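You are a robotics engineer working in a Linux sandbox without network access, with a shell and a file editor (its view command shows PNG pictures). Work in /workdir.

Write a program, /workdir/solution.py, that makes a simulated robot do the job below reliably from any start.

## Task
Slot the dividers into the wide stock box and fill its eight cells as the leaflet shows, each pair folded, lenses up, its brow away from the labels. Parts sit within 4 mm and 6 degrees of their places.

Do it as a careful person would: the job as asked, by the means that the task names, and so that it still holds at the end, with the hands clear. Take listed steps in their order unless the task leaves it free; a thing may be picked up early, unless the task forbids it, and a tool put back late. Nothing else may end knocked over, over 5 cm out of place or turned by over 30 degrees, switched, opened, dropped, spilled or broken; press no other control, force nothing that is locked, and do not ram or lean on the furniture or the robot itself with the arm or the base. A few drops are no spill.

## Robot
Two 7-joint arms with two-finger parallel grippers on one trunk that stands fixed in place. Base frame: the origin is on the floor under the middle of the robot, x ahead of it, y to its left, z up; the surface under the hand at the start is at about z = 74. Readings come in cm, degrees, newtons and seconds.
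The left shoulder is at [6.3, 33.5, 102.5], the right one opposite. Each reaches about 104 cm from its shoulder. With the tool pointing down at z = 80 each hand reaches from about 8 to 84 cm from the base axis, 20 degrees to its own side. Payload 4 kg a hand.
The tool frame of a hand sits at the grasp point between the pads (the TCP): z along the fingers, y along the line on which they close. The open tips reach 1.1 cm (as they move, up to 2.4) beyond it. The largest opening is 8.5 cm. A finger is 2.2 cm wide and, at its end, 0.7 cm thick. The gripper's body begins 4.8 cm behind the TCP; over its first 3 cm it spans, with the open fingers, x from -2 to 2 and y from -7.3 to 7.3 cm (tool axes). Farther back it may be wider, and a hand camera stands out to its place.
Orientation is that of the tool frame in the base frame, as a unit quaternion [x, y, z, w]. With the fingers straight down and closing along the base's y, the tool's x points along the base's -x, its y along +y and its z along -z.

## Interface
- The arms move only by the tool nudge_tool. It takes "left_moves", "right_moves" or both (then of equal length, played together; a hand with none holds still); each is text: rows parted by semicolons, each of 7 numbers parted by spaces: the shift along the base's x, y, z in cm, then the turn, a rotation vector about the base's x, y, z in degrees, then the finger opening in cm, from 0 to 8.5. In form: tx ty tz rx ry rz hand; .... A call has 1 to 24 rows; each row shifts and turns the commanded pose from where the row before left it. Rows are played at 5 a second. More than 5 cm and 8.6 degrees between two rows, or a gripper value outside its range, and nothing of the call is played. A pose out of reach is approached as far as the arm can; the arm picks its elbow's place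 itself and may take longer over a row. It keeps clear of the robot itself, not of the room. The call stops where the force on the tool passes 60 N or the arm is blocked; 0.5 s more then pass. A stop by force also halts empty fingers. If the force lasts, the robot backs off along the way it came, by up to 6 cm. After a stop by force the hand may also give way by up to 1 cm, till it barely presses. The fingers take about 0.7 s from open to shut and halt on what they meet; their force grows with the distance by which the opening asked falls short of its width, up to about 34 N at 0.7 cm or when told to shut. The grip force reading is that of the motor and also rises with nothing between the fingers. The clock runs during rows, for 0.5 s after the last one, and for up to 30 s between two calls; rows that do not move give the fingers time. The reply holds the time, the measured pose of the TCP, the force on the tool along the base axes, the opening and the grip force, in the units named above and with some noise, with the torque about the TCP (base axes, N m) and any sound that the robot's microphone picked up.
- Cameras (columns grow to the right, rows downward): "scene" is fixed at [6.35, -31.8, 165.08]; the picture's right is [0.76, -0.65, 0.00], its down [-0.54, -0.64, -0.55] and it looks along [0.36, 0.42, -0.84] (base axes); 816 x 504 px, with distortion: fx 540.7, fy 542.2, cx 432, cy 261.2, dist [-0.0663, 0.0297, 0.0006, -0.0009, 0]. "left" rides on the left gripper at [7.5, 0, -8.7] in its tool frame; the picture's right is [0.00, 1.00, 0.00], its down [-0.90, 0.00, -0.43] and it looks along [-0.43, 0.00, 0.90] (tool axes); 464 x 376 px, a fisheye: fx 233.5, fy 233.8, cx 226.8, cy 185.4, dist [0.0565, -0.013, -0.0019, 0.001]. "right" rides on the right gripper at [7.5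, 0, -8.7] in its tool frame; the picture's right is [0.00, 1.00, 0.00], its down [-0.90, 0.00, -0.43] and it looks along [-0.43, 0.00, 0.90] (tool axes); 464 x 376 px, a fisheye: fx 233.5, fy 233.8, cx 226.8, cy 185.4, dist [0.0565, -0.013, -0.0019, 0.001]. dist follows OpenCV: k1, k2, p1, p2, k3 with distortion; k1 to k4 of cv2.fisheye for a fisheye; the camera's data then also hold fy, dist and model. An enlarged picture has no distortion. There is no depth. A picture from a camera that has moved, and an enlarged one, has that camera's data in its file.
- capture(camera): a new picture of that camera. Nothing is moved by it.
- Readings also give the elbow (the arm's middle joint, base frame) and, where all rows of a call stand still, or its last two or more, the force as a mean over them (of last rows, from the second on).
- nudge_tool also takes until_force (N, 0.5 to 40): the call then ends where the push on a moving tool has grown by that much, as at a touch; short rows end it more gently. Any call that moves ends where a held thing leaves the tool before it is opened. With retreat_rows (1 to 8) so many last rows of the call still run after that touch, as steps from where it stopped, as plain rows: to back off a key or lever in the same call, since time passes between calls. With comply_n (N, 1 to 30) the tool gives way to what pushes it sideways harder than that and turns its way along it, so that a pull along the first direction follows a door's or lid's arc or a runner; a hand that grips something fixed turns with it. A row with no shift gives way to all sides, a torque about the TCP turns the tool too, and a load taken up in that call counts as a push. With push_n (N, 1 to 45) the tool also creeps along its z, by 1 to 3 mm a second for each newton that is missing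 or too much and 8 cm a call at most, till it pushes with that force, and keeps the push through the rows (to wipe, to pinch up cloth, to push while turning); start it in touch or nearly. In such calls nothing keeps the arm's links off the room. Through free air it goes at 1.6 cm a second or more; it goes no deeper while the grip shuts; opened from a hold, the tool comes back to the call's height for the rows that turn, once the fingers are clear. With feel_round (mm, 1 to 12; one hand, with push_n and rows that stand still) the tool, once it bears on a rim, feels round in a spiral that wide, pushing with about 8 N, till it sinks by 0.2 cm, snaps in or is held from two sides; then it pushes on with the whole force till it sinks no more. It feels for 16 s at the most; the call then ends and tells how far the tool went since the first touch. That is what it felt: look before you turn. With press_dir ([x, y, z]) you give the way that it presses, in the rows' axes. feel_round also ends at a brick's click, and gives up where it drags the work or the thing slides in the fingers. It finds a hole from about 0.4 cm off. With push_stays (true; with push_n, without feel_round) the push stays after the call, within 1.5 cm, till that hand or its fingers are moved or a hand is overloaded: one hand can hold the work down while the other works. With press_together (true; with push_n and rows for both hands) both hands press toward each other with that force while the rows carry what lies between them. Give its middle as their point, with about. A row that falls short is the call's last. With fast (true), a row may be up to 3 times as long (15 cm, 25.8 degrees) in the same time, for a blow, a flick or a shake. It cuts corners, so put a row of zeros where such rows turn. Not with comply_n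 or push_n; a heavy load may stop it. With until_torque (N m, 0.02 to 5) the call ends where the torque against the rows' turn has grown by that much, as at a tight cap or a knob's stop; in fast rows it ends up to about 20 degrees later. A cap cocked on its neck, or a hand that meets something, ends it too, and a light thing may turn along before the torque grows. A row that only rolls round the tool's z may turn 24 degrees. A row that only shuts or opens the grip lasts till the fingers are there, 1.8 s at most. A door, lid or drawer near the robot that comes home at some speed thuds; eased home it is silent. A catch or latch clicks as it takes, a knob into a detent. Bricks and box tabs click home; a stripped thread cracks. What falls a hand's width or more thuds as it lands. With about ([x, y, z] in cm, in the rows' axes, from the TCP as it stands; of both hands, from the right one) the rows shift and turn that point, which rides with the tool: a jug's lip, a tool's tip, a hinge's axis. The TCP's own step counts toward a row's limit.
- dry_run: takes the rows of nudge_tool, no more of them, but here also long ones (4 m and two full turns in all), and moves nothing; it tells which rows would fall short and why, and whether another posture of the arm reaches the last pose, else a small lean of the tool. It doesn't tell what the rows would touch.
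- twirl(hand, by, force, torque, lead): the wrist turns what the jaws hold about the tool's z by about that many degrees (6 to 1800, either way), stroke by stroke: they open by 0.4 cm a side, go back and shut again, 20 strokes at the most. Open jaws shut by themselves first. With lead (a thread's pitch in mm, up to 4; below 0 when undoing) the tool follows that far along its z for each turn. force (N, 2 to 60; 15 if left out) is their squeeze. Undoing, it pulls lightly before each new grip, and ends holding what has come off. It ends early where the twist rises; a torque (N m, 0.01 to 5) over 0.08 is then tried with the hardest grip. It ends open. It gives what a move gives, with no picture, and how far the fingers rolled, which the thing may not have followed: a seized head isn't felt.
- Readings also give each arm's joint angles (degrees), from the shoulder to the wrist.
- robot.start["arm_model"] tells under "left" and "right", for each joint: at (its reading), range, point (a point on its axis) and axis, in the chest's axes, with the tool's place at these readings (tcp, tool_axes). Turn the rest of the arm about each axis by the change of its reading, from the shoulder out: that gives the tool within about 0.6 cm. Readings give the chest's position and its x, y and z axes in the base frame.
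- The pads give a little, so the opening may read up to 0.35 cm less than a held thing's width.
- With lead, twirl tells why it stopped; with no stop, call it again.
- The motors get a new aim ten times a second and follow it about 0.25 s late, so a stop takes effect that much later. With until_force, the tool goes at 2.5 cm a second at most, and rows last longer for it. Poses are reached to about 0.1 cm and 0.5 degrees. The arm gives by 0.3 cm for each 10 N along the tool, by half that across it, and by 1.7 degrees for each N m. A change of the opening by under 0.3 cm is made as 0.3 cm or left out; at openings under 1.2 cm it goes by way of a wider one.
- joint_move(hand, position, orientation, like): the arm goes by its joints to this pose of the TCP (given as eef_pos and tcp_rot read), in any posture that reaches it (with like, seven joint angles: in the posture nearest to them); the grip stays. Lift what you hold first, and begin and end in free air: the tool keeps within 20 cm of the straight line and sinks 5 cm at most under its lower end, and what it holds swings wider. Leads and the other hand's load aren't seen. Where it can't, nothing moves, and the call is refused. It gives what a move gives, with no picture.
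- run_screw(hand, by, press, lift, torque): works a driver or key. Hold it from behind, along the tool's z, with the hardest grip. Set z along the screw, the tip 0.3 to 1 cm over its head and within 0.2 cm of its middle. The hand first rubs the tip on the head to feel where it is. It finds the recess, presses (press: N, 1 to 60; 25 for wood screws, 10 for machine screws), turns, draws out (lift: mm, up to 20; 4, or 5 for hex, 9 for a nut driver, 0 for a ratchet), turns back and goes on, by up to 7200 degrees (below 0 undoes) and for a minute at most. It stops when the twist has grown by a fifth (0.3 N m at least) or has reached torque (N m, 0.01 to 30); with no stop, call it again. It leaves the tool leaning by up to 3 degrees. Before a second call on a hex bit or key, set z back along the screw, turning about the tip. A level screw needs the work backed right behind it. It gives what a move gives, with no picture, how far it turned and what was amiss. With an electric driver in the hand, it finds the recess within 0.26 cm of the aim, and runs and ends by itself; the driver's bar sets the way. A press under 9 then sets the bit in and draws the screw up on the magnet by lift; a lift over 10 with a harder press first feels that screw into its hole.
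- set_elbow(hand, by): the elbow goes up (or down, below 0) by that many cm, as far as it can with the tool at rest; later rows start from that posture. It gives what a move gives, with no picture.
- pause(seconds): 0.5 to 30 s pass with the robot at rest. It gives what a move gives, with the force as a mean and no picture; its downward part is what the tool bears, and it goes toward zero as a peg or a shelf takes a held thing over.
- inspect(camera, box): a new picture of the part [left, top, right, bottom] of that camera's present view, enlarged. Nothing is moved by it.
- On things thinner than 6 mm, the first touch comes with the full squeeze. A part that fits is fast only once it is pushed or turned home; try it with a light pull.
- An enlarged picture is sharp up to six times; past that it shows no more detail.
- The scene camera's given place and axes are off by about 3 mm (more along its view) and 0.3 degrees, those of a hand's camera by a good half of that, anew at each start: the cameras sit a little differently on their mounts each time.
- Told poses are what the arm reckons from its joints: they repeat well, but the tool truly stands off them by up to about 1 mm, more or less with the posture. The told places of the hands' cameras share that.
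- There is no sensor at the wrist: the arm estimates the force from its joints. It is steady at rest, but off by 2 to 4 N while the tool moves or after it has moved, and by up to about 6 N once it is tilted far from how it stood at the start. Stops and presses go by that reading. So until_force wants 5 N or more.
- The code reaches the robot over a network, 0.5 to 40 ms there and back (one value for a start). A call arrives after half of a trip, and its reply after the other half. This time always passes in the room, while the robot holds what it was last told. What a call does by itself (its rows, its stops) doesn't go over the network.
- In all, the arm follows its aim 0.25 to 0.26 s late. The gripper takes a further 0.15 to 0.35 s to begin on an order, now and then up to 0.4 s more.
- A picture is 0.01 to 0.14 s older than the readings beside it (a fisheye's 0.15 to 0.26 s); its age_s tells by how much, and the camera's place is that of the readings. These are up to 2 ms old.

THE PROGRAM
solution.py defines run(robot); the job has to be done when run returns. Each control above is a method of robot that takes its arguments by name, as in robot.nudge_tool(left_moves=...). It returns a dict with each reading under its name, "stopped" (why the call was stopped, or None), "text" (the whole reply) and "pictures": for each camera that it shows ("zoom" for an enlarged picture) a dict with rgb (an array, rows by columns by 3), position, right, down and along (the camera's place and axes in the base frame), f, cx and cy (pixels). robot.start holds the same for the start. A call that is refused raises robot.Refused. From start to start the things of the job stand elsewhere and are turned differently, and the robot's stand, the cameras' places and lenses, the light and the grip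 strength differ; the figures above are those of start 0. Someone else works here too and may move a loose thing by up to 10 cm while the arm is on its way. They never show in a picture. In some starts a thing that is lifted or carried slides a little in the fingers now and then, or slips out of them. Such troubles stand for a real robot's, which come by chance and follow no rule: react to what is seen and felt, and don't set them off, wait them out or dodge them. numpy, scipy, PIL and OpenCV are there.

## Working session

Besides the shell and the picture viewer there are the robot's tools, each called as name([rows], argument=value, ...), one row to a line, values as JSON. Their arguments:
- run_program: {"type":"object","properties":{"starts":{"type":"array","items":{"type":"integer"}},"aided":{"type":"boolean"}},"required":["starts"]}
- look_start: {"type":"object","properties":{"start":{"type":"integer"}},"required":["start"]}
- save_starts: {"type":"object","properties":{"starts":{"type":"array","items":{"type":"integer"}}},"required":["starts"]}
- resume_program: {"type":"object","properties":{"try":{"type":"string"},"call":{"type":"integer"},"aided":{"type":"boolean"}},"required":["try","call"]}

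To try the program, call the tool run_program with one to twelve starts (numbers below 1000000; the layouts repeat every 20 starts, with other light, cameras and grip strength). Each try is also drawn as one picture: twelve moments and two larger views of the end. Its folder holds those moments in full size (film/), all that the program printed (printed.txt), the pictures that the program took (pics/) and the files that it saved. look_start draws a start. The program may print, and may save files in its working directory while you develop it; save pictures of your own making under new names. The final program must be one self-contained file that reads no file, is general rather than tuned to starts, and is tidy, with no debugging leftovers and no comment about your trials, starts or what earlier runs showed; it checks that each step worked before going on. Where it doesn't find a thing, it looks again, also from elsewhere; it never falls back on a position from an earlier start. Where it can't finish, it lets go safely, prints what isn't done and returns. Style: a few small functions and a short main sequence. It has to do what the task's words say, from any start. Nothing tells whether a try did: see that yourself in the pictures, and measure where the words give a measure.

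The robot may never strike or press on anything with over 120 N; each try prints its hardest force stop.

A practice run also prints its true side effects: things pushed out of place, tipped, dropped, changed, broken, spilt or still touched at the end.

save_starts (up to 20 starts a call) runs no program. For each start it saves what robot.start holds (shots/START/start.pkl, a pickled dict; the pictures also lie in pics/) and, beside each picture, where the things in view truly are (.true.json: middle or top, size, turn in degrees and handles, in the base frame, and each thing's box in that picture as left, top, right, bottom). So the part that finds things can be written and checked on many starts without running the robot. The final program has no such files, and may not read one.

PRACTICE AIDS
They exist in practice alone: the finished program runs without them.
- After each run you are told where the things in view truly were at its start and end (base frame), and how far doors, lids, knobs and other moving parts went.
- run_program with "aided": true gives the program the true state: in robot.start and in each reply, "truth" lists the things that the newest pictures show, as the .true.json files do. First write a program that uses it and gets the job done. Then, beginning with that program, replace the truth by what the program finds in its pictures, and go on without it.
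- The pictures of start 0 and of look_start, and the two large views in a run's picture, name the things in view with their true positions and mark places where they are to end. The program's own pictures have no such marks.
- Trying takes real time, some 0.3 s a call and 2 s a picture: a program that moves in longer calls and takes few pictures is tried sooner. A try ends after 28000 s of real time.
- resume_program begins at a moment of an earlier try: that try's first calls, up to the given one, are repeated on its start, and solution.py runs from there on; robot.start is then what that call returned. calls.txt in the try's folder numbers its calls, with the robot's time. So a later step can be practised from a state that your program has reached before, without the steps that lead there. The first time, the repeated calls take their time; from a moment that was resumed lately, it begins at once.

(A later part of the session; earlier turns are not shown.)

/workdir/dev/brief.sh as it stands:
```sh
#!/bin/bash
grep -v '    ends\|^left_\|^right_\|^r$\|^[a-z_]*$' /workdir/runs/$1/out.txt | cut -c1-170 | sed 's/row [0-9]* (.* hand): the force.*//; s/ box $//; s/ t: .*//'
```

run_program(starts=[105,106,107,108,109,112,113,114,103,116], aided=true)

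```text
start 105: the program ran to its end; ended at 503 s after 401 calls; force stops 0; side effects: none; picture: runs/027_start105/film.png
truly, at the start (base frame, cm): brown divider middle [53.0, -44.7, 77.0], turned 0.0 degrees; white divider middle [65.1, -6.3, 77.0], turned -90.0 degrees; brown divider middle [53.0, -48.2, 77.0], turned 0.0 degrees; white divider middle [68.2, -6.3, 77.0], turned -90.0 degrees; brown divider middle [53.0, -51.7, 77.0], turned 0.0 degrees; white divider middle [71.3, -6.3, 77.0], turned -90.0 degrees; red sunglasses middle [67.3, -33.1, 76.2], turned -94.0 degrees; yellow sunglasses middle [42.4, 20.5, 76.2], turned -94.0 degrees; green sunglasses middle [50.7, -33.1, 76.2], turned -96.0 degrees; blue sunglasses middle [59.0, 20.5, 76.2], turned -96.0 degrees; red reading glasses middle [67.4, 20.5, 76.2], turned -85.0 degrees; yellow reading glasses middle [59.1, -33.1, 76.2], turned -88.0 degrees; green reading glasses middle [50.8, 20.5, 76.2], turned -88.0 degrees; blue reading glasses middle [42.5, -33.1, 76.2], turned -85.0 degrees; right temple arm middle [42.9, -32.5, 75.7], turned to 87.6 degrees (shut 88.0, open 0.0); left temple arm middle [43.0, -33.5, 75.1], turned to 85.0 degrees (shut 85.0, open 0.0)
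truly, at the end (base frame, cm): brown divider middle [50.2, 9.1, 77.4], turned -1.0 degrees; white divider middle [44.1, -5.7, 77.4], turned -91.0 degrees; brown divider middle [50.1, -5.8, 77.4], turned -1.0 degrees; white divider middle [50.0, -5.8, 77.4], turned -91.0 degrees; brown divider middle [49.9, -20.7, 77.4], turned -1.0 degrees; white divider middle [56.0, -5.8, 77.4], turned -91.0 degrees; red sunglasses middle [41.2, 1.9, 76.6], turned -91.0 degrees; yellow sunglasses middle [47.0, 1.6, 76.6], turned -90.0 degrees; green sunglasses middle [53.0, 1.6, 76.6], turned -91.0 degrees; blue sunglasses middle [59.1, 1.4, 76.6], turned -90.0 degrees; red reading glasses middle [41.1, -13.1, 76.6], turned -90.0 degrees; yellow reading glasses middle [47.0, -13.2, 76.6], turned -91.0 degrees; green reading glasses middle [52.9, -13.3, 76.6], turned -90.0 degrees; blue reading glasses middle [58.9, -13.4, 76.6], turned -91.0 degrees; right temple arm middle [42.0, 2.4, 76.1], turned to 87.6 degrees (shut 88.0, open 0.0); left temple arm middle [41.6, -13.5, 75.5], turned to 85.0 degrees (shut 85.0, open 0.0)
truly, parts that move: right temple arm turns from 88 (shut) to 0 (open) degrees: 87.6 at the start, 87.5 to 87.7 on the way, 87.6 at the end; left temple arm turns from 85 (shut) to 0 (open) degrees: 85 at the start, 84.9 to 85 on the way, 85 at the end; right temple arm turns from 88 (shut) to 0 (open) degrees: 87.6 at the start, 87.6 to 87.6 on the way, 87.6 at the end; right temple arm turns from 88 (shut) to 0 (open) degrees: 87.6 at the start, 87.6 to 87.6 on the way, 87.6 at the end; right temple arm turns from 88 (shut) to 0 (open) degrees: 87.6 at the start, 87.6 to 87.6 on the way, 87.6 at the end; right temple arm turns from 88 (shut) to 0 (open) degrees: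 87.6 at the start, 87.6 to 87.6 on the way, 87.6 at the end; left temple arm turns from 85 (shut) to 0 (open) degrees: 85 at the start, 85 to 85 on the way, 85 at the end; left temple arm turns from 85 (shut) to 0 (open) degrees: 85 at the start, 85 to 85 on the way, 85 at the end

start 106: the program ran to its end; ended at 503 s after 395 calls; force stops 0; side effects: none; picture: runs/027_start106/film.png
truly, at the start (base frame, cm): brown divider middle [48.0, -34.7, 77.0], turned 0.0 degrees; white divider middle [60.1, 3.7, 77.0], turned -90.0 degrees; brown divider middle [48.0, -38.2, 77.0], turned 0.0 degrees; white divider middle [63.2, 3.7, 77.0], turned -90.0 degrees; brown divider middle [48.0, -41.7, 77.0], turned 0.0 degrees; white divider middle [66.3, 3.7, 77.0], turned -90.0 degrees; red sunglasses middle [62.3, -23.1, 76.2], turned -94.0 degrees; yellow sunglasses middle [37.4, 30.5, 76.2], turned -94.0 degrees; green sunglasses middle [45.7, -23.1, 76.2], turned -96.0 degrees; blue sunglasses middle [54.0, 30.5, 76.2], turned -96.0 degrees; red reading glasses middle [62.4, 30.5, 76.2], turned -85.0 degrees; yellow reading glasses middle [54.1, -23.1, 76.2], turned -88.0 degrees; green reading glasses middle [45.8, 30.5, 76.2], turned -88.0 degrees; blue reading glasses middle [37.5, -23.1, 76.2], turned -85.0 degrees; right temple arm middle [54.6, -22.5, 75.7], turned to 87.6 degrees (shut 88.0, open 0.0); left temple arm middle [54.6, -23.5, 75.1], turned to 85.0 degrees (shut 85.0, open 0.0)
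truly, at the end (base frame, cm): brown divider middle [45.0, 18.3, 77.4], turned -1.0 degrees; white divider middle [39.1, 3.4, 77.4], turned -90.0 degrees; brown divider middle [44.9, 3.3, 77.4], turned -1.0 degrees; white divider middle [45.0, 3.4, 77.4], turned -90.0 degrees; brown divider middle [44.9, -11.5, 77.4], turned 0.0 degrees; white divider middle [50.9, 3.3, 77.4], turned -90.0 degrees; red sunglasses middle [36.1, 10.7, 76.6], turned -90.0 degrees; yellow sunglasses middle [42.1, 10.8, 76.6], turned -90.0 degrees; green sunglasses middle [48.0, 10.8, 76.6], turned -90.0 degrees; blue sunglasses middle [53.8, 10.6, 76.6], turned -90.0 degrees; red reading glasses middle [36.0, -4.1, 76.6], turned -90.0 degrees; yellow reading glasses middle [42.0, -4.0, 76.6], turned -91.0 degrees; green reading glasses middle [47.8, -4.2, 76.6], turned -90.0 degrees; blue reading glasses middle [53.8, -4.1, 76.6], turned -90.0 degrees; right temple arm middle [42.9, 11.4, 76.1], turned to 87.6 degrees (shut 88.0, open 0.0); right temple arm middle [36.9, 11.2, 76.1], turned to 87.6 degrees (shut 88.0, open 0.0)
truly, parts that move: right temple arm turns from 88 (shut) to 0 (open) degrees: 87.6 at the start, 87.5 to 87.7 on the way, 87.6 at the end; left temple arm turns from 85 (shut) to 0 (open) degrees: 85 at the start, 84.8 to 85 on the way, 85 at the end; right temple arm turns from 88 (shut) to 0 (open) degrees: 87.6 at the start, 87.6 to 87.6 on the way, 87.6 at the end; right temple arm turns from 88 (shut) to 0 (open) degrees: 87.6 at the start, 87.6 to 87.6 on the way, 87.6 at the end; right temple arm turns from 88 (shut) to 0 (open) degrees: 87.6 at the start, 87.6 to 87.6 on the way, 87.6 at the end; right temple arm turns from 88 (shut) to 0 (open) degrees: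 87.6 at the start, 87.6 to 87.6 on the way, 87.6 at the end; left temple arm turns from 85 (shut) to 0 (open) degrees: 85 at the start, 85 to 85 on the way, 85 at the end; left temple arm turns from 85 (shut) to 0 (open) degrees: 85 at the start, 85 to 85 on the way, 85 at the end

start 107: the program ran to its end; ended at 516 s after 406 calls; force stops 0; side effects: none; picture: runs/027_start107/film.png
truly, at the start (base frame, cm): brown divider middle [48.0, -29.7, 77.0], turned 0.0 degrees; white divider middle [60.1, 8.7, 77.0], turned -90.0 degrees; brown divider middle [48.0, -33.2, 77.0], turned 0.0 degrees; white divider middle [63.2, 8.7, 77.0], turned -90.0 degrees; brown divider middle [48.0, -36.7, 77.0], turned 0.0 degrees; white divider middle [66.3, 8.7, 77.0], turned -90.0 degrees; red sunglasses middle [62.3, -18.1, 76.2], turned -94.0 degrees; yellow sunglasses middle [37.4, 35.5, 76.2], turned -94.0 degrees; green sunglasses middle [45.7, -18.1, 76.2], turned -96.0 degrees; blue sunglasses middle [54.0, 35.5, 76.2], turned -96.0 degrees; red reading glasses middle [62.4, 35.5, 76.2], turned -85.0 degrees; yellow reading glasses middle [54.1, -18.1, 76.2], turned -88.0 degrees; green reading glasses middle [45.8, 35.5, 76.2], turned -88.0 degrees; blue reading glasses middle [37.5, -18.1, 76.2], turned -85.0 degrees; right temple arm middle [54.6, -17.5, 75.7], turned to 87.6 degrees (shut 88.0, open 0.0); right temple arm middle [46.6, -17.6, 75.7], turned to 87.6 degrees (shut 88.0, open 0.0)
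truly, at the end (base frame, cm): brown divider middle [44.6, 23.0, 77.4], turned 1.0 degrees; white divider middle [38.9, 8.1, 77.4], turned -89.0 degrees; brown divider middle [44.8, 8.1, 77.4], turned 1.0 degrees; white divider middle [44.8, 8.1, 77.4], turned -89.0 degrees; brown divider middle [45.1, -6.7, 77.4], turned 1.0 degrees; white divider middle [50.7, 8.2, 77.4], turned -89.0 degrees; red sunglasses middle [36.0, 15.4, 76.6], turned -89.0 degrees; yellow sunglasses middle [41.8, 15.3, 76.6], turned -90.0 degrees; green sunglasses middle [47.6, 15.7, 76.6], turned -89.0 degrees; blue sunglasses middle [53.6, 15.7, 76.6], turned -89.0 degrees; red reading glasses middle [36.0, 0.4, 76.6], turned -89.0 degrees; yellow reading glasses middle [42.0, 0.6, 76.6], turned -89.0 degrees; green reading glasses middle [47.8, 0.7, 76.6], turned -89.0 degrees; blue reading glasses middle [53.8, 0.8, 76.6], turned -89.0 degrees; left temple arm middle [36.5, 0.0, 75.5], turned to 85.0 degrees (shut 85.0, open 0.0); right temple arm middle [36.8, 16.0, 76.1], turned to 87.6 degrees (shut 88.0, open 0.0)
truly, parts that move: right temple arm turns from 88 (shut) to 0 (open) degrees: 87.6 at the start, 87.6 to 87.6 on the way, 87.6 at the end; right temple arm turns from 88 (shut) to 0 (open) degrees: 87.6 at the start, 87.6 to 87.6 on the way, 87.6 at the end; right temple arm turns from 88 (shut) to 0 (open) degrees: 87.6 at the start, 87.6 to 87.6 on the way, 87.6 at the end; right temple arm turns from 88 (shut) to 0 (open) degrees: 87.6 at the start, 87.6 to 87.6 on the way, 87.6 at the end; right temple arm turns from 88 (shut) to 0 (open) degrees: 87.6 at the start, 87.6 to 87.6 on the way, 87.6 at the end; right temple arm turns from 88 (shut) to 0 (open) degrees: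 87.6 at the start, 87.5 to 87.7 on the way, 87.6 at the end; left temple arm turns from 85 (shut) to 0 (open) degrees: 85 at the start, 84.9 to 85 on the way, 85 at the end; right temple arm turns from 88 (shut) to 0 (open) degrees: 87.6 at the start, 87.6 to 87.6 on the way, 87.6 at the end

start 108: the program ran to its end; ended at 392 s after 283 calls; force stops 0; side effects: none; picture: runs/027_start108/film.png
truly, at the start (base frame, cm): brown divider middle [48.0, -29.7, 77.0], turned 0.0 degrees; white divider middle [60.1, 8.7, 77.0], turned -90.0 degrees; brown divider middle [48.0, -33.2, 77.0], turned 0.0 degrees; white divider middle [63.2, 8.7, 77.0], turned -90.0 degrees; brown divider middle [48.0, -36.7, 77.0], turned 0.0 degrees; white divider middle [66.3, 8.7, 77.0], turned -90.0 degrees; red sunglasses middle [62.3, -18.1, 76.2], turned -94.0 degrees; yellow sunglasses middle [37.4, 35.5, 76.2], turned -94.0 degrees; green sunglasses middle [45.7, -18.1, 76.2], turned -96.0 degrees; blue sunglasses middle [54.0, 35.5, 76.2], turned -96.0 degrees; red reading glasses middle [62.4, 35.5, 76.2], turned -85.0 degrees; yellow reading glasses middle [54.1, -18.1, 76.2], turned -88.0 degrees; green reading glasses middle [45.8, 35.5, 76.2], turned -88.0 degrees; blue reading glasses middle [37.5, -18.1, 76.2], turned -85.0 degrees; right temple arm middle [37.9, -17.5, 75.7], turned to 87.6 degrees (shut 88.0, open 0.0); left temple arm middle [38.0, -18.5, 75.1], turned to 85.0 degrees (shut 85.0, open 0.0)
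truly, at the end (base frame, cm): brown divider middle [45.0, 23.8, 77.4], turned 0.0 degrees; white divider middle [60.1, 8.7, 77.0], turned -90.0 degrees; brown divider middle [44.9, 8.9, 77.4], turned 0.0 degrees; white divider middle [63.2, 8.7, 77.0], turned -90.0 degrees; brown divider middle [48.4, -36.8, 77.7], turned 0.0 degrees; white divider middle [66.3, 8.7, 77.0], turned -90.0 degrees; red sunglasses middle [62.3, -18.1, 76.2], turned -94.0 degrees; yellow sunglasses middle [37.4, 35.5, 76.2], turned -94.0 degrees; green sunglasses middle [45.7, -18.1, 76.2], turned -96.0 degrees; blue sunglasses middle [54.0, 35.5, 76.2], turned -96.0 degrees; red reading glasses middle [62.3, 35.5, 76.2], turned -85.0 degrees; yellow reading glasses middle [54.0, -18.1, 76.2], turned -88.0 degrees; green reading glasses middle [45.7, 35.5, 76.2], turned -88.0 degrees; blue reading glasses middle [37.4, -18.1, 76.2], turned -85.0 degrees; right temple arm middle [38.2, 36.0, 75.7], turned to 87.6 degrees (shut 88.0, open 0.0); left temple arm middle [38.0, -18.5, 75.1], turned to 85.0 degrees (shut 85.0, open 0.0)
truly, parts that move: right temple arm turns from 88 (shut) to 0 (open) degrees: 87.6 at the start, 87.6 to 87.6 on the way, 87.6 at the end; left temple arm turns from 85 (shut) to 0 (open) degrees: 85 at the start, 85 to 85 on the way, 85 at the end; right temple arm turns from 88 (shut) to 0 (open) degrees: 87.6 at the start, 87.6 to 87.6 on the way, 87.6 at the end; right temple arm turns from 88 (shut) to 0 (open) degrees: 87.6 at the start, 87.6 to 87.6 on the way, 87.6 at the end; right temple arm turns from 88 (shut) to 0 (open) degrees: 87.6 at the start, 87.6 to 87.6 on the way, 87.6 at the end; right temple arm turns from 88 (shut) to 0 (open) degrees: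 87.6 at the start, 87.6 to 87.6 on the way, 87.6 at the end; left temple arm turns from 85 (shut) to 0 (open) degrees: 85 at the start, 85 to 85 on the way, 85 at the end; left temple arm turns from 85 (shut) to 0 (open) degrees: 85 at the start, 85 to 85 on the way, 85 at the end

start 109: the program ran to its end; ended at 496 s after 392 calls; force stops 0; side effects: none; picture: runs/027_start109/film.png
truly, at the start (base frame, cm): brown divider middle [53.0, -39.7, 77.0], turned 0.0 degrees; white divider middle [65.1, -1.3, 77.0], turned -90.0 degrees; brown divider middle [53.0, -43.2, 77.0], turned 0.0 degrees; white divider middle [68.2, -1.3, 77.0], turned -90.0 degrees; brown divider middle [53.0, -46.7, 77.0], turned 0.0 degrees; white divider middle [71.3, -1.3, 77.0], turned -90.0 degrees; red sunglasses middle [67.3, -28.1, 76.2], turned -94.0 degrees; yellow sunglasses middle [42.4, 25.5, 76.2], turned -94.0 degrees; green sunglasses middle [50.7, -28.1, 76.2], turned -96.0 degrees; blue sunglasses middle [59.0, 25.5, 76.2], turned -96.0 degrees; red reading glasses middle [67.4, 25.5, 76.2], turned -85.0 degrees; yellow reading glasses middle [59.1, -28.1, 76.2], turned -88.0 degrees; green reading glasses middle [50.8, 25.5, 76.2], turned -88.0 degrees; blue reading glasses middle [42.5, -28.1, 76.2], turned -85.0 degrees; right temple arm middle [42.9, -27.5, 75.7], turned to 87.6 degrees (shut 88.0, open 0.0); left temple arm middle [43.0, -28.5, 75.1], turned to 85.0 degrees (shut 85.0, open 0.0)
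truly, at the end (base frame, cm): brown divider middle [49.7, 14.2, 77.4], turned 0.0 degrees; white divider middle [43.8, -0.7, 77.4], turned -90.0 degrees; brown divider middle [49.7, -0.7, 77.4], turned 0.0 degrees; white divider middle [49.8, -0.7, 77.4], turned -90.0 degrees; brown divider middle [49.8, -15.6, 77.4], turned 0.0 degrees; white divider middle [55.7, -0.7, 77.4], turned -90.0 degrees; red sunglasses middle [40.8, 6.6, 76.6], turned -90.0 degrees; yellow sunglasses middle [46.9, 6.6, 76.6], turned -89.0 degrees; green sunglasses middle [52.7, 6.8, 76.6], turned -90.0 degrees; blue sunglasses middle [58.6, 6.7, 76.6], turned -90.0 degrees; red reading glasses middle [40.7, -8.3, 76.6], turned -90.0 degrees; yellow reading glasses middle [46.7, -8.2, 76.6], turned -90.0 degrees; green reading glasses middle [52.7, -8.2, 76.6], turned -89.0 degrees; blue reading glasses middle [58.6, -8.2, 76.6], turned -90.0 degrees; right temple arm middle [41.6, 7.1, 76.1], turned to 87.6 degrees (shut 88.0, open 0.0); left temple arm middle [41.2, -8.8, 75.5], turned to 85.0 degrees (shut 85.0, open 0.0)
truly, parts that move: right temple arm turns from 88 (shut) to 0 (open) degrees: 87.6 at the start, 87.5 to 87.7 on the way, 87.6 at the end; left temple arm turns from 85 (shut) to 0 (open) degrees: 85 at the start, 84.8 to 85 on the way, 85 at the end; right temple arm turns from 88 (shut) to 0 (open) degrees: 87.6 at the start, 87.6 to 87.6 on the way, 87.6 at the end; right temple arm turns from 88 (shut) to 0 (open) degrees: 87.6 at the start, 87.6 to 87.6 on the way, 87.6 at the end; right temple arm turns from 88 (shut) to 0 (open) degrees: 87.6 at the start, 87.6 to 87.6 on the way, 87.6 at the end; right temple arm turns from 88 (shut) to 0 (open) degrees: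 87.6 at the start, 87.6 to 87.6 on the way, 87.6 at the end; right temple arm turns from 88 (shut) to 0 (open) degrees: 87.6 at the start, 87.6 to 87.6 on the way, 87.6 at the end; left temple arm turns from 85 (shut) to 0 (open) degrees: 85 at the start, 85 to 85 on the way, 85 at the end

start 112: the program ran to its end; ended at 528 s after 409 calls; force stops 0; side effects: none; picture: runs/027_start112/film.png
truly, at the start (base frame, cm): brown divider middle [43.0, -34.7, 77.0], turned 0.0 degrees; white divider middle [55.1, 3.7, 77.0], turned -90.0 degrees; brown divider middle [43.0, -38.2, 77.0], turned 0.0 degrees; white divider middle [58.2, 3.7, 77.0], turned -90.0 degrees; brown divider middle [43.0, -41.7, 77.0], turned 0.0 degrees; white divider middle [61.3, 3.7, 77.0], turned -90.0 degrees; red sunglasses middle [57.3, -23.1, 76.2], turned -94.0 degrees; yellow sunglasses middle [32.4, 30.5, 76.2], turned -94.0 degrees; green sunglasses middle [40.7, -23.1, 76.2], turned -96.0 degrees; blue sunglasses middle [49.0, 30.5, 76.2], turned -96.0 degrees; red reading glasses middle [57.4, 30.5, 76.2], turned -85.0 degrees; yellow reading glasses middle [49.1, -23.1, 76.2], turned -88.0 degrees; green reading glasses middle [40.8, 30.5, 76.2], turned -88.0 degrees; blue reading glasses middle [32.5, -23.1, 76.2], turned -85.0 degrees; right temple arm middle [41.2, 31.1, 75.7], turned to 87.6 degrees (shut 88.0, open 0.0); left temple arm middle [41.3, 30.1, 75.1], turned to 85.0 degrees (shut 85.0, open 0.0)
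truly, at the end (base frame, cm): brown divider middle [39.6, 18.5, 77.4], turned 0.0 degrees; white divider middle [33.8, 3.5, 77.4], turned -90.0 degrees; brown divider middle [39.7, 3.6, 77.4], turned 0.0 degrees; white divider middle [39.7, 3.6, 77.4], turned -90.0 degrees; brown divider middle [39.9, -11.3, 77.4], turned 0.0 degrees; white divider middle [45.6, 3.6, 77.4], turned -89.0 degrees; red sunglasses middle [30.7, 10.9, 76.6], turned -89.0 degrees; yellow sunglasses middle [36.5, 10.9, 76.6], turned -90.0 degrees; green sunglasses middle [42.6, 11.1, 76.6], turned -89.0 degrees; blue sunglasses middle [48.4, 10.9, 76.6], turned -90.0 degrees; red reading glasses middle [30.8, -4.1, 76.6], turned -89.0 degrees; yellow reading glasses middle [36.9, -3.9, 76.6], turned -89.0 degrees; green reading glasses middle [42.7, -3.9, 76.6], turned -90.0 degrees; blue reading glasses middle [48.6, -3.7, 76.6], turned -89.0 degrees; right temple arm middle [43.4, 11.7, 76.1], turned to 87.6 degrees (shut 88.0, open 0.0); right temple arm middle [37.3, 11.4, 76.1], turned to 87.6 degrees (shut 88.0, open 0.0)
truly, parts that move: right temple arm turns from 88 (shut) to 0 (open) degrees: 87.6 at the start, 87.5 to 87.7 on the way, 87.6 at the end; left temple arm turns from 85 (shut) to 0 (open) degrees: 85 at the start, 84.9 to 85 on the way, 85 at the end; right temple arm turns from 88 (shut) to 0 (open) degrees: 87.6 at the start, 87.6 to 87.6 on the way, 87.6 at the end; right temple arm turns from 88 (shut) to 0 (open) degrees: 87.6 at the start, 87.6 to 87.6 on the way, 87.6 at the end; right temple arm turns from 88 (shut) to 0 (open) degrees: 87.6 at the start, 87.6 to 87.6 on the way, 87.6 at the end; right temple arm turns from 88 (shut) to 0 (open) degrees: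 87.6 at the start, 87.6 to 87.6 on the way, 87.6 at the end; left temple arm turns from 85 (shut) to 0 (open) degrees: 85 at the start, 85 to 85 on the way, 85 at the end; left temple arm turns from 85 (shut) to 0 (open) degrees: 85 at the start, 85 to 85 on the way, 85 at the end

start 113: the program ran to its end; ended at 520 s after 417 calls; force stops 0; side effects: none; picture: runs/027_start113/film.png
truly, at the start (base frame, cm): brown divider middle [48.0, -39.7, 77.0], turned 0.0 degrees; white divider middle [60.1, -1.3, 77.0], turned -90.0 degrees; brown divider middle [48.0, -43.2, 77.0], turned 0.0 degrees; white divider middle [63.2, -1.3, 77.0], turned -90.0 degrees; brown divider middle [48.0, -46.7, 77.0], turned 0.0 degrees; white divider middle [66.3, -1.3, 77.0], turned -90.0 degrees; red sunglasses middle [62.3, -28.1, 76.2], turned -94.0 degrees; yellow sunglasses middle [37.4, 25.5, 76.2], turned -94.0 degrees; green sunglasses middle [45.7, -28.1, 76.2], turned -96.0 degrees; blue sunglasses middle [54.0, 25.5, 76.2], turned -96.0 degrees; red reading glasses middle [62.4, 25.5, 76.2], turned -85.0 degrees; yellow reading glasses middle [54.1, -28.1, 76.2], turned -88.0 degrees; green reading glasses middle [45.8, 25.5, 76.2], turned -88.0 degrees; blue reading glasses middle [37.5, -28.1, 76.2], turned -85.0 degrees; right temple arm middle [54.6, -27.5, 75.7], turned to 87.6 degrees (shut 88.0, open 0.0); left temple arm middle [54.6, -28.5, 75.1], turned to 85.0 degrees (shut 85.0, open 0.0)
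truly, at the end (base frame, cm): brown divider middle [45.0, 14.5, 77.4], turned 0.0 degrees; white divider middle [39.0, -0.4, 77.4], turned -90.0 degrees; brown divider middle [44.9, -0.4, 77.4], turned 0.0 degrees; white divider middle [44.9, -0.4, 77.4], turned -90.0 degrees; brown divider middle [44.8, -15.3, 77.4], turned 0.0 degrees; white divider middle [50.8, -0.4, 77.4], turned -90.0 degrees; red sunglasses middle [36.1, 7.0, 76.6], turned -90.0 degrees; yellow sunglasses middle [41.9, 6.9, 76.6], turned -90.0 degrees; green sunglasses middle [47.8, 7.0, 76.6], turned -90.0 degrees; blue sunglasses middle [53.7, 7.0, 76.6], turned -90.0 degrees; red reading glasses middle [36.0, -7.9, 76.6], turned -90.0 degrees; yellow reading glasses middle [42.0, -7.8, 76.6], turned -90.0 degrees; green reading glasses middle [47.8, -8.0, 76.6], turned -90.0 degrees; blue reading glasses middle [53.7, -7.8, 76.6], turned -90.0 degrees; right temple arm middle [36.9, 7.5, 76.1], turned to 87.6 degrees (shut 88.0, open 0.0); left temple arm middle [42.5, -8.2, 75.5], turned to 85.0 degrees (shut 85.0, open 0.0)
truly, parts that move: right temple arm turns from 88 (shut) to 0 (open) degrees: 87.6 at the start, 87.5 to 87.7 on the way, 87.6 at the end; left temple arm turns from 85 (shut) to 0 (open) degrees: 85 at the start, 84.9 to 85 on the way, 85 at the end; right temple arm turns from 88 (shut) to 0 (open) degrees: 87.6 at the start, 87.6 to 87.6 on the way, 87.6 at the end; right temple arm turns from 88 (shut) to 0 (open) degrees: 87.6 at the start, 87.6 to 87.6 on the way, 87.6 at the end; right temple arm turns from 88 (shut) to 0 (open) degrees: 87.6 at the start, 87.6 to 87.6 on the way, 87.6 at the end; right temple arm turns from 88 (shut) to 0 (open) degrees: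 87.6 at the start, 87.6 to 87.6 on the way, 87.6 at the end; left temple arm turns from 85 (shut) to 0 (open) degrees: 85 at the start, 85 to 85 on the way, 85 at the end; left temple arm turns from 85 (shut) to 0 (open) degrees: 85 at the start, 85 to 85 on the way, 85 at the end

start 114: the program ran to its end; ended at 419 s after 328 calls; force stops 0; side effects: none; picture: runs/027_start114/film.png
truly, at the start (base frame, cm): brown divider middle [38.0, -34.7, 77.0], turned 0.0 degrees; white divider middle [50.1, 3.7, 77.0], turned -90.0 degrees; brown divider middle [38.0, -38.2, 77.0], turned 0.0 degrees; white divider middle [53.2, 3.7, 77.0], turned -90.0 degrees; brown divider middle [38.0, -41.7, 77.0], turned 0.0 degrees; white divider middle [56.3, 3.7, 77.0], turned -90.0 degrees; red sunglasses middle [52.3, -23.1, 76.2], turned -94.0 degrees; yellow sunglasses middle [27.4, 30.5, 76.2], turned -94.0 degrees; green sunglasses middle [35.7, -23.1, 76.2], turned -96.0 degrees; blue sunglasses middle [44.0, 30.5, 76.2], turned -96.0 degrees; red reading glasses middle [52.4, 30.5, 76.2], turned -85.0 degrees; yellow reading glasses middle [44.1, -23.1, 76.2], turned -88.0 degrees; green reading glasses middle [35.8, 30.5, 76.2], turned -88.0 degrees; blue reading glasses middle [27.5, -23.1, 76.2], turned -85.0 degrees; right temple arm middle [44.6, -22.5, 75.7], turned to 87.6 degrees (shut 88.0, open 0.0); left temple arm middle [44.6, -23.5, 75.1], turned to 85.0 degrees (shut 85.0, open 0.0)
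truly, at the end (base frame, cm): brown divider middle [34.9, 18.4, 77.4], turned 0.0 degrees; white divider middle [48.2, 4.4, 76.8], turned -90.0 degrees; brown divider middle [34.9, 3.5, 77.4], turned 0.0 degrees; white divider middle [29.0, 3.6, 77.4], turned -90.0 degrees; brown divider middle [34.9, -11.4, 77.4], turned 0.0 degrees; white divider middle [56.3, 3.7, 77.0], turned -90.0 degrees; red sunglasses middle [52.3, -23.1, 76.2], turned -94.0 degrees; yellow sunglasses middle [27.4, 30.5, 76.2], turned -94.0 degrees; green sunglasses middle [35.7, -23.1, 76.2], turned -96.0 degrees; blue sunglasses middle [44.0, 30.5, 76.2], turned -96.0 degrees; red reading glasses middle [52.3, 30.5, 76.2], turned -85.0 degrees; yellow reading glasses middle [44.1, -23.1, 76.2], turned -88.0 degrees; blue reading glasses middle [27.5, -23.1, 76.2], turned -85.0 degrees; left temple arm middle [36.5, -23.6, 75.1], turned to 85.0 degrees (shut 85.0, open 0.0); right temple arm middle [36.6, -22.6, 75.7], turned to 87.6 degrees (shut 88.0, open 0.0); left temple arm middle [44.6, -23.5, 75.1], turned to 85.0 degrees (shut 85.0, open 0.0)
truly, parts that move: right temple arm turns from 88 (shut) to 0 (open) degrees: 87.6 at the start, 87.6 to 87.6 on the way, 87.6 at the end; left temple arm turns from 85 (shut) to 0 (open) degrees: 85 at the start, 85 to 85 on the way, 85 at the end; right temple arm turns from 88 (shut) to 0 (open) degrees: 87.6 at the start, 87.6 to 87.6 on the way, 87.6 at the end; right temple arm turns from 88 (shut) to 0 (open) degrees: 87.6 at the start, 87.6 to 87.6 on the way, 87.6 at the end; right temple arm turns from 88 (shut) to 0 (open) degrees: 87.6 at the start, 87.6 to 87.6 on the way, 87.6 at the end; right temple arm turns from 88 (shut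) to 0 (open) degrees: 87.6 at the start, 87.6 to 87.6 on the way, 87.6 at the end; right temple arm turns from 88 (shut) to 0 (open) degrees: 87.6 at the start, 87.6 to 87.6 on the way, 87.6 at the end; left temple arm turns from 85 (shut) to 0 (open) degrees: 85 at the start, 85 to 85 on the way, 85 at the end

start 103: the program ran to its end; ended at 538 s after 417 calls; force stops 0; side effects: none; picture: runs/027_start103/film.png
truly, at the start (base frame, cm): brown divider middle [38.0, -39.7, 77.0], turned 0.0 degrees; white divider middle [50.1, -1.3, 77.0], turned -90.0 degrees; brown divider middle [38.0, -43.2, 77.0], turned 0.0 degrees; white divider middle [53.2, -1.3, 77.0], turned -90.0 degrees; brown divider middle [38.0, -46.7, 77.0], turned 0.0 degrees; white divider middle [56.3, -1.3, 77.0], turned -90.0 degrees; red sunglasses middle [52.3, -28.1, 76.2], turned -94.0 degrees; yellow sunglasses middle [27.4, 25.5, 76.2], turned -94.0 degrees; green sunglasses middle [35.7, -28.1, 76.2], turned -96.0 degrees; blue sunglasses middle [44.0, 25.5, 76.2], turned -96.0 degrees; red reading glasses middle [52.4, 25.5, 76.2], turned -85.0 degrees; yellow reading glasses middle [44.1, -28.1, 76.2], turned -88.0 degrees; green reading glasses middle [35.8, 25.5, 76.2], turned -88.0 degrees; blue reading glasses middle [27.5, -28.1, 76.2], turned -85.0 degrees; right temple arm middle [52.8, 26.1, 75.7], turned to 87.6 degrees (shut 88.0, open 0.0); left temple arm middle [52.9, 25.1, 75.1], turned to 85.0 degrees (shut 85.0, open 0.0)
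truly, at the end (base frame, cm): brown divider middle [35.0, 14.2, 77.4], turned -1.0 degrees; white divider middle [28.9, -0.6, 77.4], turned -91.0 degrees; brown divider middle [34.8, -0.7, 77.4], turned -1.0 degrees; white divider middle [34.8, -0.6, 77.4], turned -91.0 degrees; brown divider middle [34.6, -15.5, 77.4], turned -1.0 degrees; white divider middle [40.7, -0.7, 77.4], turned -91.0 degrees; red sunglasses middle [26.2, 6.8, 76.6], turned -90.0 degrees; yellow sunglasses middle [31.9, 6.5, 76.6], turned -90.0 degrees; green sunglasses middle [37.9, 6.5, 76.6], turned -91.0 degrees; blue sunglasses middle [43.8, 6.5, 76.6], turned -90.0 degrees; red reading glasses middle [25.9, -8.1, 76.6], turned -90.0 degrees; yellow reading glasses middle [31.8, -8.1, 76.6], turned -91.0 degrees; green reading glasses middle [37.8, -8.1, 76.6], turned -89.0 degrees; blue reading glasses middle [43.7, -8.4, 76.6], turned -91.0 degrees; right temple arm middle [38.7, 7.1, 76.1], turned to 87.6 degrees (shut 88.0, open 0.0); right temple arm middle [44.6, 7.0, 76.1], turned to 87.6 degrees (shut 88.0, open 0.0)
truly, parts that move: right temple arm turns from 88 (shut) to 0 (open) degrees: 87.6 at the start, 87.2 to 87.7 on the way, 87.6 at the end; left temple arm turns from 85 (shut) to 0 (open) degrees: 85 at the start, 83.3 to 85 on the way, 85 at the end; right temple arm turns from 88 (shut) to 0 (open) degrees: 87.6 at the start, 87.6 to 87.6 on the way, 87.6 at the end; right temple arm turns from 88 (shut) to 0 (open) degrees: 87.6 at the start, 87.6 to 87.6 on the way, 87.6 at the end; right temple arm turns from 88 (shut) to 0 (open) degrees: 87.6 at the start, 87.6 to 87.6 on the way, 87.6 at the end; right temple arm turns from 88 (shut) to 0 (open) degrees: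 87.6 at the start, 87.6 to 87.6 on the way, 87.6 at the end; right temple arm turns from 88 (shut) to 0 (open) degrees: 87.6 at the start, 87.6 to 87.6 on the way, 87.6 at the end; left temple arm turns from 85 (shut) to 0 (open) degrees: 85 at the start, 85 to 85 on the way, 85 at the end

start 116: the program ran to its end; ended at 562 s after 442 calls; force stops 0; side effects: none; picture: runs/027_start116/film.png
truly, at the start (base frame, cm): brown divider middle [58.0, -34.7, 77.0], turned 0.0 degrees; white divider middle [70.1, 3.7, 77.0], turned -90.0 degrees; brown divider middle [58.0, -38.2, 77.0], turned 0.0 degrees; white divider middle [73.2, 3.7, 77.0], turned -90.0 degrees; brown divider middle [58.0, -41.7, 77.0], turned 0.0 degrees; white divider middle [76.3, 3.7, 77.0], turned -90.0 degrees; red sunglasses middle [72.3, -23.1, 76.2], turned -94.0 degrees; yellow sunglasses middle [47.4, 30.5, 76.2], turned -94.0 degrees; green sunglasses middle [55.7, -23.1, 76.2], turned -96.0 degrees; blue sunglasses middle [64.0, 30.5, 76.2], turned -96.0 degrees; red reading glasses middle [72.4, 30.5, 76.2], turned -85.0 degrees; yellow reading glasses middle [64.1, -23.1, 76.2], turned -88.0 degrees; green reading glasses middle [55.8, 30.5, 76.2], turned -88.0 degrees; blue reading glasses middle [47.5, -23.1, 76.2], turned -85.0 degrees; right temple arm middle [47.9, -22.5, 75.7], turned to 87.6 degrees (shut 88.0, open 0.0); right temple arm middle [48.3, 31.0, 75.7], turned to 87.6 degrees (shut 88.0, open 0.0)
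truly, at the end (base frame, cm): brown divider middle [54.6, 18.3, 77.4], turned 1.0 degrees; white divider middle [48.9, 3.4, 77.4], turned -89.0 degrees; brown divider middle [54.9, 3.4, 77.4], turned 1.0 degrees; white divider middle [54.8, 3.5, 77.4], turned -89.0 degrees; brown divider middle [55.1, -11.4, 77.4], turned 1.0 degrees; white divider middle [60.8, 3.6, 77.4], turned -89.0 degrees; red sunglasses middle [45.9, 10.6, 76.6], turned -89.0 degrees; yellow sunglasses middle [51.7, 10.8, 76.6], turned -89.0 degrees; green sunglasses middle [57.6, 10.9, 76.6], turned -89.0 degrees; blue sunglasses middle [63.5, 10.8, 76.6], turned -89.0 degrees; red reading glasses middle [46.1, -4.1, 76.6], turned -89.0 degrees; yellow reading glasses middle [52.1, -4.0, 76.6], turned -89.0 degrees; green reading glasses middle [58.0, -4.0, 76.6], turned -88.0 degrees; blue reading glasses middle [63.8, -3.8, 76.6], turned -88.0 degrees; right temple arm middle [46.6, 11.1, 76.1], turned to 87.6 degrees (shut 88.0, open 0.0); left temple arm middle [46.7, -4.6, 75.5], turned to 85.0 degrees (shut 85.0, open 0.0)
truly, parts that move: right temple arm turns from 88 (shut) to 0 (open) degrees: 87.6 at the start, 87.6 to 87.6 on the way, 87.6 at the end; right temple arm turns from 88 (shut) to 0 (open) degrees: 87.6 at the start, 87.6 to 87.6 on the way, 87.6 at the end; right temple arm turns from 88 (shut) to 0 (open) degrees: 87.6 at the start, 87.6 to 87.6 on the way, 87.6 at the end; right temple arm turns from 88 (shut) to 0 (open) degrees: 87.6 at the start, 87.5 to 87.7 on the way, 87.6 at the end; left temple arm turns from 85 (shut) to 0 (open) degrees: 85 at the start, 84.8 to 85 on the way, 85 at the end; right temple arm turns from 88 (shut) to 0 (open) degrees: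 87.6 at the start, 87.6 to 87.6 on the way, 87.6 at the end; right temple arm turns from 88 (shut) to 0 (open) degrees: 87.6 at the start, 87.6 to 87.6 on the way, 87.6 at the end; left temple arm turns from 85 (shut) to 0 (open) degrees: 85 at the start, 85 to 85 on the way, 85 at the end
```

```bash
cd /workdir; for s in 108 114; do echo "#### $s"; dev/brief.sh 027_start$s | cut -c1-200; done
```

```text
#### 108
  24.8 box [45.61 8.87 78.39] -0.1 
  28.2 calibrated [45.46 8.83 78.38] 0.0 [-0.04 0.13 -0.02 0.02]
  36.3 calibrated [45.55 8.93 78.29] -0.1 [0.05 0.23 -0.11 -0.06]
  56.6 survey 10
  56.6 == brown divider left call 37
  56.6   plan right yaw 0 grasp [-0.21 0.00 0.39]
  63.6   divider at [2.57 -38.54 0.70] yaw -0.2 pitch -0.0 from rough [-0.13 0.16 0.00] err [-0.11 -0.10 0.16] true top 79.1 tilt 0
  88.9   plan right yaw 0 grasp [-0.62 0.00 0.32]
  97.1   divider at [0.29 14.92 1.25] yaw -0.1 pitch -0.0 from rough [0.00 0.30 0.10] err [-0.22 -0.04 -0.04] true top 79.5 tilt 0
  97.1 == brown divider middle call 68
  97.1   plan right yaw 0 grasp [-0.21 0.00 0.39]
 103.4   divider at [2.82 -42.20 0.71] yaw -0.1 pitch -0.0 from rough [-2.15 -0.01 0.06] err [-0.08 -0.02 0.11] true top 79.1 tilt 0
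 126.7   plan right yaw 0 grasp [-0.62 0.00 0.32]
 130.0   divider at [0.09 -0.04 1.13] yaw 0.2 pitch 0.1 from rough [0.00 -0.04 -0.06] err [-0.15 0.03 0.00] true top 79.5 tilt 0 box [0.16 0.11 -0.03 0.03]
 130.0 == brown divider right call 101
 130.0   plan right yaw 0 grasp [-0.21 0.00 0.39]
 135.0   divider at [7.37 -45.65 0.71] yaw -0.1 pitch -0.0 from rough [1.02 0.02 0.14] err [-4.55 -0.06 0.03] true top 79.1 tilt 0
 154.5     stop call 121 right [44.71, -5.93, 80.99] F [0.2, 0.7, 0.7] w 0.29 
 155.5     stop call 122 right [44.71, -5.93, 80.99] F [0.8, -0.2, -0.4] w 0.29 
 155.5     feel left 0.62 w 0.29
 158.7   plan right yaw 0 grasp [-0.62 0.00 0.32]
 167.1   divider at [0.00 -14.92 2.27] yaw -0.8 pitch 8.9 from rough [0.00 0.11 1.13] err [-4.65 -0.08 0.03] true top 83.3 tilt 9
 185.3     stop call 145 right [44.22, -5.99, 83.43] F [1.2, 0.4, 1.4] w 0.29 
 191.8     stop call 147 right [44.17, -5.94, 80.94] F [1.7, -2.1, 0.6] w 0.29 
 192.8     stop call 148 right [44.2, -5.93, 80.93] F [0.9, 1.9, 0.3] w 0.29 
 192.8     feel left 0.67 w 0.29
 195.8   plan right yaw 0 grasp [-0.62 0.00 0.32]
 204.1   divider at [0.00 -14.83 2.16] yaw 0.3 pitch 9.7 from rough [0.00 0.18 1.09] err [-4.64 -0.09 0.01] true top 83.3 tilt 9
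 227.7     stop call 172 right [44.1, -6.08, 80.89] F [-0.2, 0.6, 1.9] w 0.29 
 228.7     stop call 173 right [44.13, -6.07, 80.88] F [1.9, -0.3, 2.8] w 0.29 
 228.7     feel left 0.68 w 0.29
 231.5   plan right yaw 0 grasp [-0.62 0.00 0.32]
 239.8   divider at [-0.05 -15.04 2.26] yaw -0.3 pitch 8.9 from rough [0.00 -0.02 1.17] err [-4.55 -0.10 0.02] true top 83.3 tilt 9
 258.3     stop call 196 right [44.01, -5.93, 83.35] F [0.7, 0.4, 1.3] w 0.29 
 264.8     stop call 198 right [44.08, -6.02, 80.92] F [1.3, 0.3, 1.8] w 0.29 
 265.8     stop call 199 right [44.06, -6.03, 80.92] F [1.3, 0.3, 0.0] w 0.29 
 265.8     feel left 0.70 w 0.29
 269.0   plan right yaw 0 grasp [-0.62 0.00 0.32]
 277.3   divider at [-0.06 -14.99 2.25] yaw 0.1 pitch 10.1 from rough [-0.00 -0.08 1.13] err [-4.53 0.02 -0.04] true top 83.3 tilt 9
 296.5     stop call 222 right [43.89, -5.83, 83.3] F [1.0, 0.0, 1.0] w 0.29 
 302.1     stop call 223 right [44.09, -5.98, 81.03] F [1.6, -0.4, 1.3] w 0.29 
 303.1     stop call 224 right [44.1, -5.97, 81.03] F [0.9, 1.0, -0.2] w 0.29 
 303.1     feel left 0.75 w 0.29
 306.3   plan right yaw 0 grasp [-0.62 0.00 0.32]
 314.6     set_elbow left [83 59 45 56 -9 89 -46] -> [75 55 24 55 8 89 -56]
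 316.1   divider at [-0.04 -14.92 2.32] yaw -0.4 pitch 9.0 from rough [0.00 0.02 1.18] err [-4.50 -0.00 0.01] true top 83.3 tilt 9
 332.4     stop call 248 right [44.12, -5.92, 84.77] F [0.0, 0.2, 1.3] w 0.29 
 336.1     stop call 249 right [43.89, -5.87, 83.52] F [-0.1, -0.2, 0.9] w 0.29 
 343.0     stop call 251 right [43.97, -5.85, 81.14] F [1.6, 2.6, 1.8] w 0.29 
 343.0     feel left 0.84 w 0.29
 346.2   plan right yaw 0 grasp [-0.62 0.00 0.32]
 354.6   divider at [0.02 -14.90 2.12] yaw -0.0 pitch 9.5 from rough [0.00 0.14 0.96] err [-4.43 -0.20 0.18] true top 83.3 tilt 9
 372.8     stop call 274 right [43.89, -5.9, 83.49] F [-1.4, 0.7, 0.0] w 0.29 
 374.9     stop call 275 right [43.88, -6.02, 83.38] F [-1.5, -0.5, -0.5] w 0.29 
 374.9     feel left 3.14 w 0.29
 374.9 right brown divider: it did not go down
 382.3     stop call 278 right [52.03, -36.65, 79.68] F [1.5, 1.1, 0.4] w 0.29 
 382.3     feel left 0.29 w 0.29
 388.7 The box is not finished: the right brown divider is not in its place.
 391.9 real 698 cpu 12 calls 283 pics 48 elbow 31
#### 114
  20.5     joint_move right [18 7 -11 102 8 61 -32] -> [18 7 -11 102 8 61 -32]
  25.0 box [35.30 4.03 78.37] 0.1 
  28.3 calibrated [35.57 3.90 78.29] -0.0 [0.07 0.20 -0.11 -0.01]
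  36.5 calibrated [35.59 3.97 78.24] 0.0 [0.09 0.27 -0.16 0.02]
  57.1 survey 10
  57.1 == brown divider left call 37
  57.1   plan right yaw 0 grasp [-0.21 0.00 0.39]
  64.4   divider at [2.62 -38.70 0.70] yaw 0.1 pitch -0.0 from rough [-1.78 -0.00 0.00] err [-0.12 0.00 0.13] true top 79.1 tilt 0
  87.8   plan right yaw 0 grasp [-0.62 0.00 0.32]
  91.0   divider at [0.07 14.95 1.15] yaw 0.1 pitch 0.5 from rough [0.00 0.01 0.11] err [-0.25 -0.08 -0.10] true top 79.5 tilt 0
  91.0 == brown divider middle call 66
  91.0   plan right yaw 0 grasp [-0.21 0.00 0.39]
  96.7   divider at [2.85 -41.92 0.70] yaw 0.2 pitch -0.0 from rough [-2.62 0.01 0.18] err [-0.09 -0.01 -0.05] true top 79.1 tilt 0
 117.0     stop call 88 right [34.93, 3.71, 79.97] F [-0.2, -0.2, 2.1] w 0.29 
 117.0     feel left 0.23 w 0.29
 120.2   plan right yaw 0 grasp [-0.62 0.00 0.32]
 123.5   divider at [0.14 -0.08 1.25] yaw -0.0 pitch 0.5 from rough [0.00 -0.07 0.06] err [-0.22 0.05 -0.08] true top 79.5 tilt 0 box [0.09 0.13 -0.07 -0.07]
 123.5 == brown divider right call 97
 123.5   plan right yaw 0 grasp [-0.21 0.00 0.39]
 128.7   divider at [2.97 -45.46 0.70] yaw 0.2 pitch -0.0 from rough [-1.02 0.21 0.06] err [-0.10 0.04 0.07] true top 79.1 tilt 0
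 151.4   plan right yaw 0 grasp [-0.21 0.00 0.39]
 160.4   divider at [0.02 -14.91 1.05] yaw -0.0 pitch -0.0 from rough [-0.00 0.10 -0.10] err [-0.10 -0.17 0.08] true top 79.5 tilt 0
 160.4 == white divider near call 127
 160.4   plan left yaw 180 grasp [-2.41 0.00 0.39]
 169.2   divider at [15.09 -5.63 0.70] yaw -89.6 pitch -0.0 from rough [-0.42 0.01 0.08] err [-5.51 0.01 -0.06] true top 79.1 tilt 0 box [0.04 0.21 0.06 0.03]
 171.2     set_elbow left [-1 44 -48 90 26 50 37] -> [16 36 -18 91 -2 47 60]
 189.6     stop call 149 left [29.07, 5.89, 82.04] F [-0.4, 0.4, 0.7] w 0.29 
 191.3     stop call 150 left [29.17, 5.97, 82.08] F [1.1, 0.8, -0.8] w 0.29 
 191.3     feel left 2.46 w 0.29
 191.3 near white divider: it did not go down
 198.5     stop call 153 left [50.2, 0.58, 80.11] F [-0.7, 0.9, 1.1] w 0.29 
 199.3     feel left 0.28 w 0.32
 206.2   plan left yaw 180 grasp [-2.41 0.00 0.39]
 212.0   divider at [15.09 -5.30 0.71] yaw -89.4 pitch -0.0 from rough [-0.25 -0.06 -0.09] err [-5.36 0.07 0.04] true top 79.1 tilt 0 box [0.00 0.09 -0.04 -0.18]
 213.6     set_elbow left [5 40 -35 90 13 48 49] -> [17 36 -16 91 -4 48 63]
 231.9     stop call 181 left [29.05, 5.99, 81.95] F [-0.9, 1.2, 2.3] w 0.29 
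 233.4     stop call 182 left [29.13, 5.94, 81.94] F [-1.1, 0.0, 1.1] w 0.29 
 233.4     feel left 2.39 w 0.29
 233.4 near white divider: it did not go down
 240.3     feel left 0.28 w 0.32
 247.3   plan left yaw 180 grasp [-2.41 0.00 0.39]
 253.1   divider at [15.10 -5.03 0.71] yaw -89.5 pitch -0.0 from rough [-0.24 0.07 0.00] err [-5.12 -0.01 0.03] true top 79.1 tilt 0 box [0.05 0.13 -0.03 -0.07]
 271.7     stop call 210 left [29.05, 5.94, 81.95] F [-0.1, -0.9, 1.5] w 0.29 
 273.1     stop call 211 left [29.07, 6.09, 81.96] F [0.8, -0.2, 0.8] w 0.29 
 273.1     feel left 2.40 w 0.29
 273.1 near white divider: it did not go down
 279.9     stop call 214 left [50.2, 1.14, 81.03] F [-0.2, 1.0, 0.6] w 0.29 
 281.0     stop call 215 left [50.18, 1.15, 80.87] F [2.0, 1.6, -0.1] w 0.29 
 282.1     stop call 216 left [50.18, 1.16, 80.56] F [2.6, 0.1, -1.1] w 0.29 
 282.1     feel left 1.13 w 0.29
 288.4   plan left yaw 180 grasp [-2.41 0.00 0.39]
 294.3   divider at [14.56 -5.12 1.62] yaw -89.5 pitch -1.4 from rough [0.00 -0.54 0.99] err [-5.33 0.33 -0.12] true top 80.6 tilt 9 box [0.05 0.21 0.04 -0.05]
 296.0     set_elbow left [0 42 -44 91 21 50 43] -> [13 36 -21 91 0 48 60]
 314.7     stop call 242 left [29.1, 5.91, 82.07] F [-0.3, 0.2, 2.2] w 0.29 
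 316.1     stop call 243 left [29.09, 6.01, 82.07] F [-0.1, -0.7, 0.7] w 0.29 
 316.1     feel left 2.39 w 0.29
 316.1 near white divider: it did not go down
 323.2     stop call 246 left [49.58, 1.09, 80.89] F [-0.6, 0.2, 0.9] w 0.29 
 323.2     feel left 0.44 w 0.29
 329.7   plan left yaw 180 grasp [-2.41 0.00 0.39]
 335.5   divider at [14.50 -5.00 1.83] yaw -89.3 pitch -0.0 from rough [-0.10 -0.08 0.18] err [-5.43 0.04 0.07] true top 80.3 tilt 0 box [0.02 0.17 0.01 0.02]
 337.0     set_elbow left [4 38 -37 92 13 49 49] -> [15 34 -17 92 -4 48 63]
 355.4     stop call 273 left [29.06, 5.93, 82.07] F [-2.4, 0.5, 0.8] w 0.29 
 356.7     stop call 274 left [29.04, 6.1, 82.06] F [-2.0, -0.2, 0.8] w 0.29 
 356.7     feel left 2.37 w 0.29
 356.7 near white divider: it did not go down
 364.1     stop call 277 left [49.53, 1.19, 81.11] F [-0.6, 0.2, 0.3] w 0.29 
 364.1     feel left 0.39 w 0.29
 370.6   plan left yaw 180 grasp [-2.41 0.00 0.39]
 383.9 near white divider: it does not stand where it was
 387.1   plan left yaw 180 grasp [-2.41 0.00 0.39]
 392.9   divider at [18.24 0.03 0.72] yaw -89.5 pitch -0.1 from rough [-1.15 0.02 -0.08] err [0.11 -0.01 0.11] true top 79.1 tilt 0 box [0.07 0.21 -0.11 -0.10]
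 412.3     stop call 325 left [29.01, 6.06, 79.8] F [0.6, -0.8, 2.3] w 0.29 
 412.3     feel left 0.21 w 0.29
 415.6 The box is not finished: the near white divider is not in its place.
 419.3 real 823 cpu 17 calls 328 pics 61 elbow 34
```

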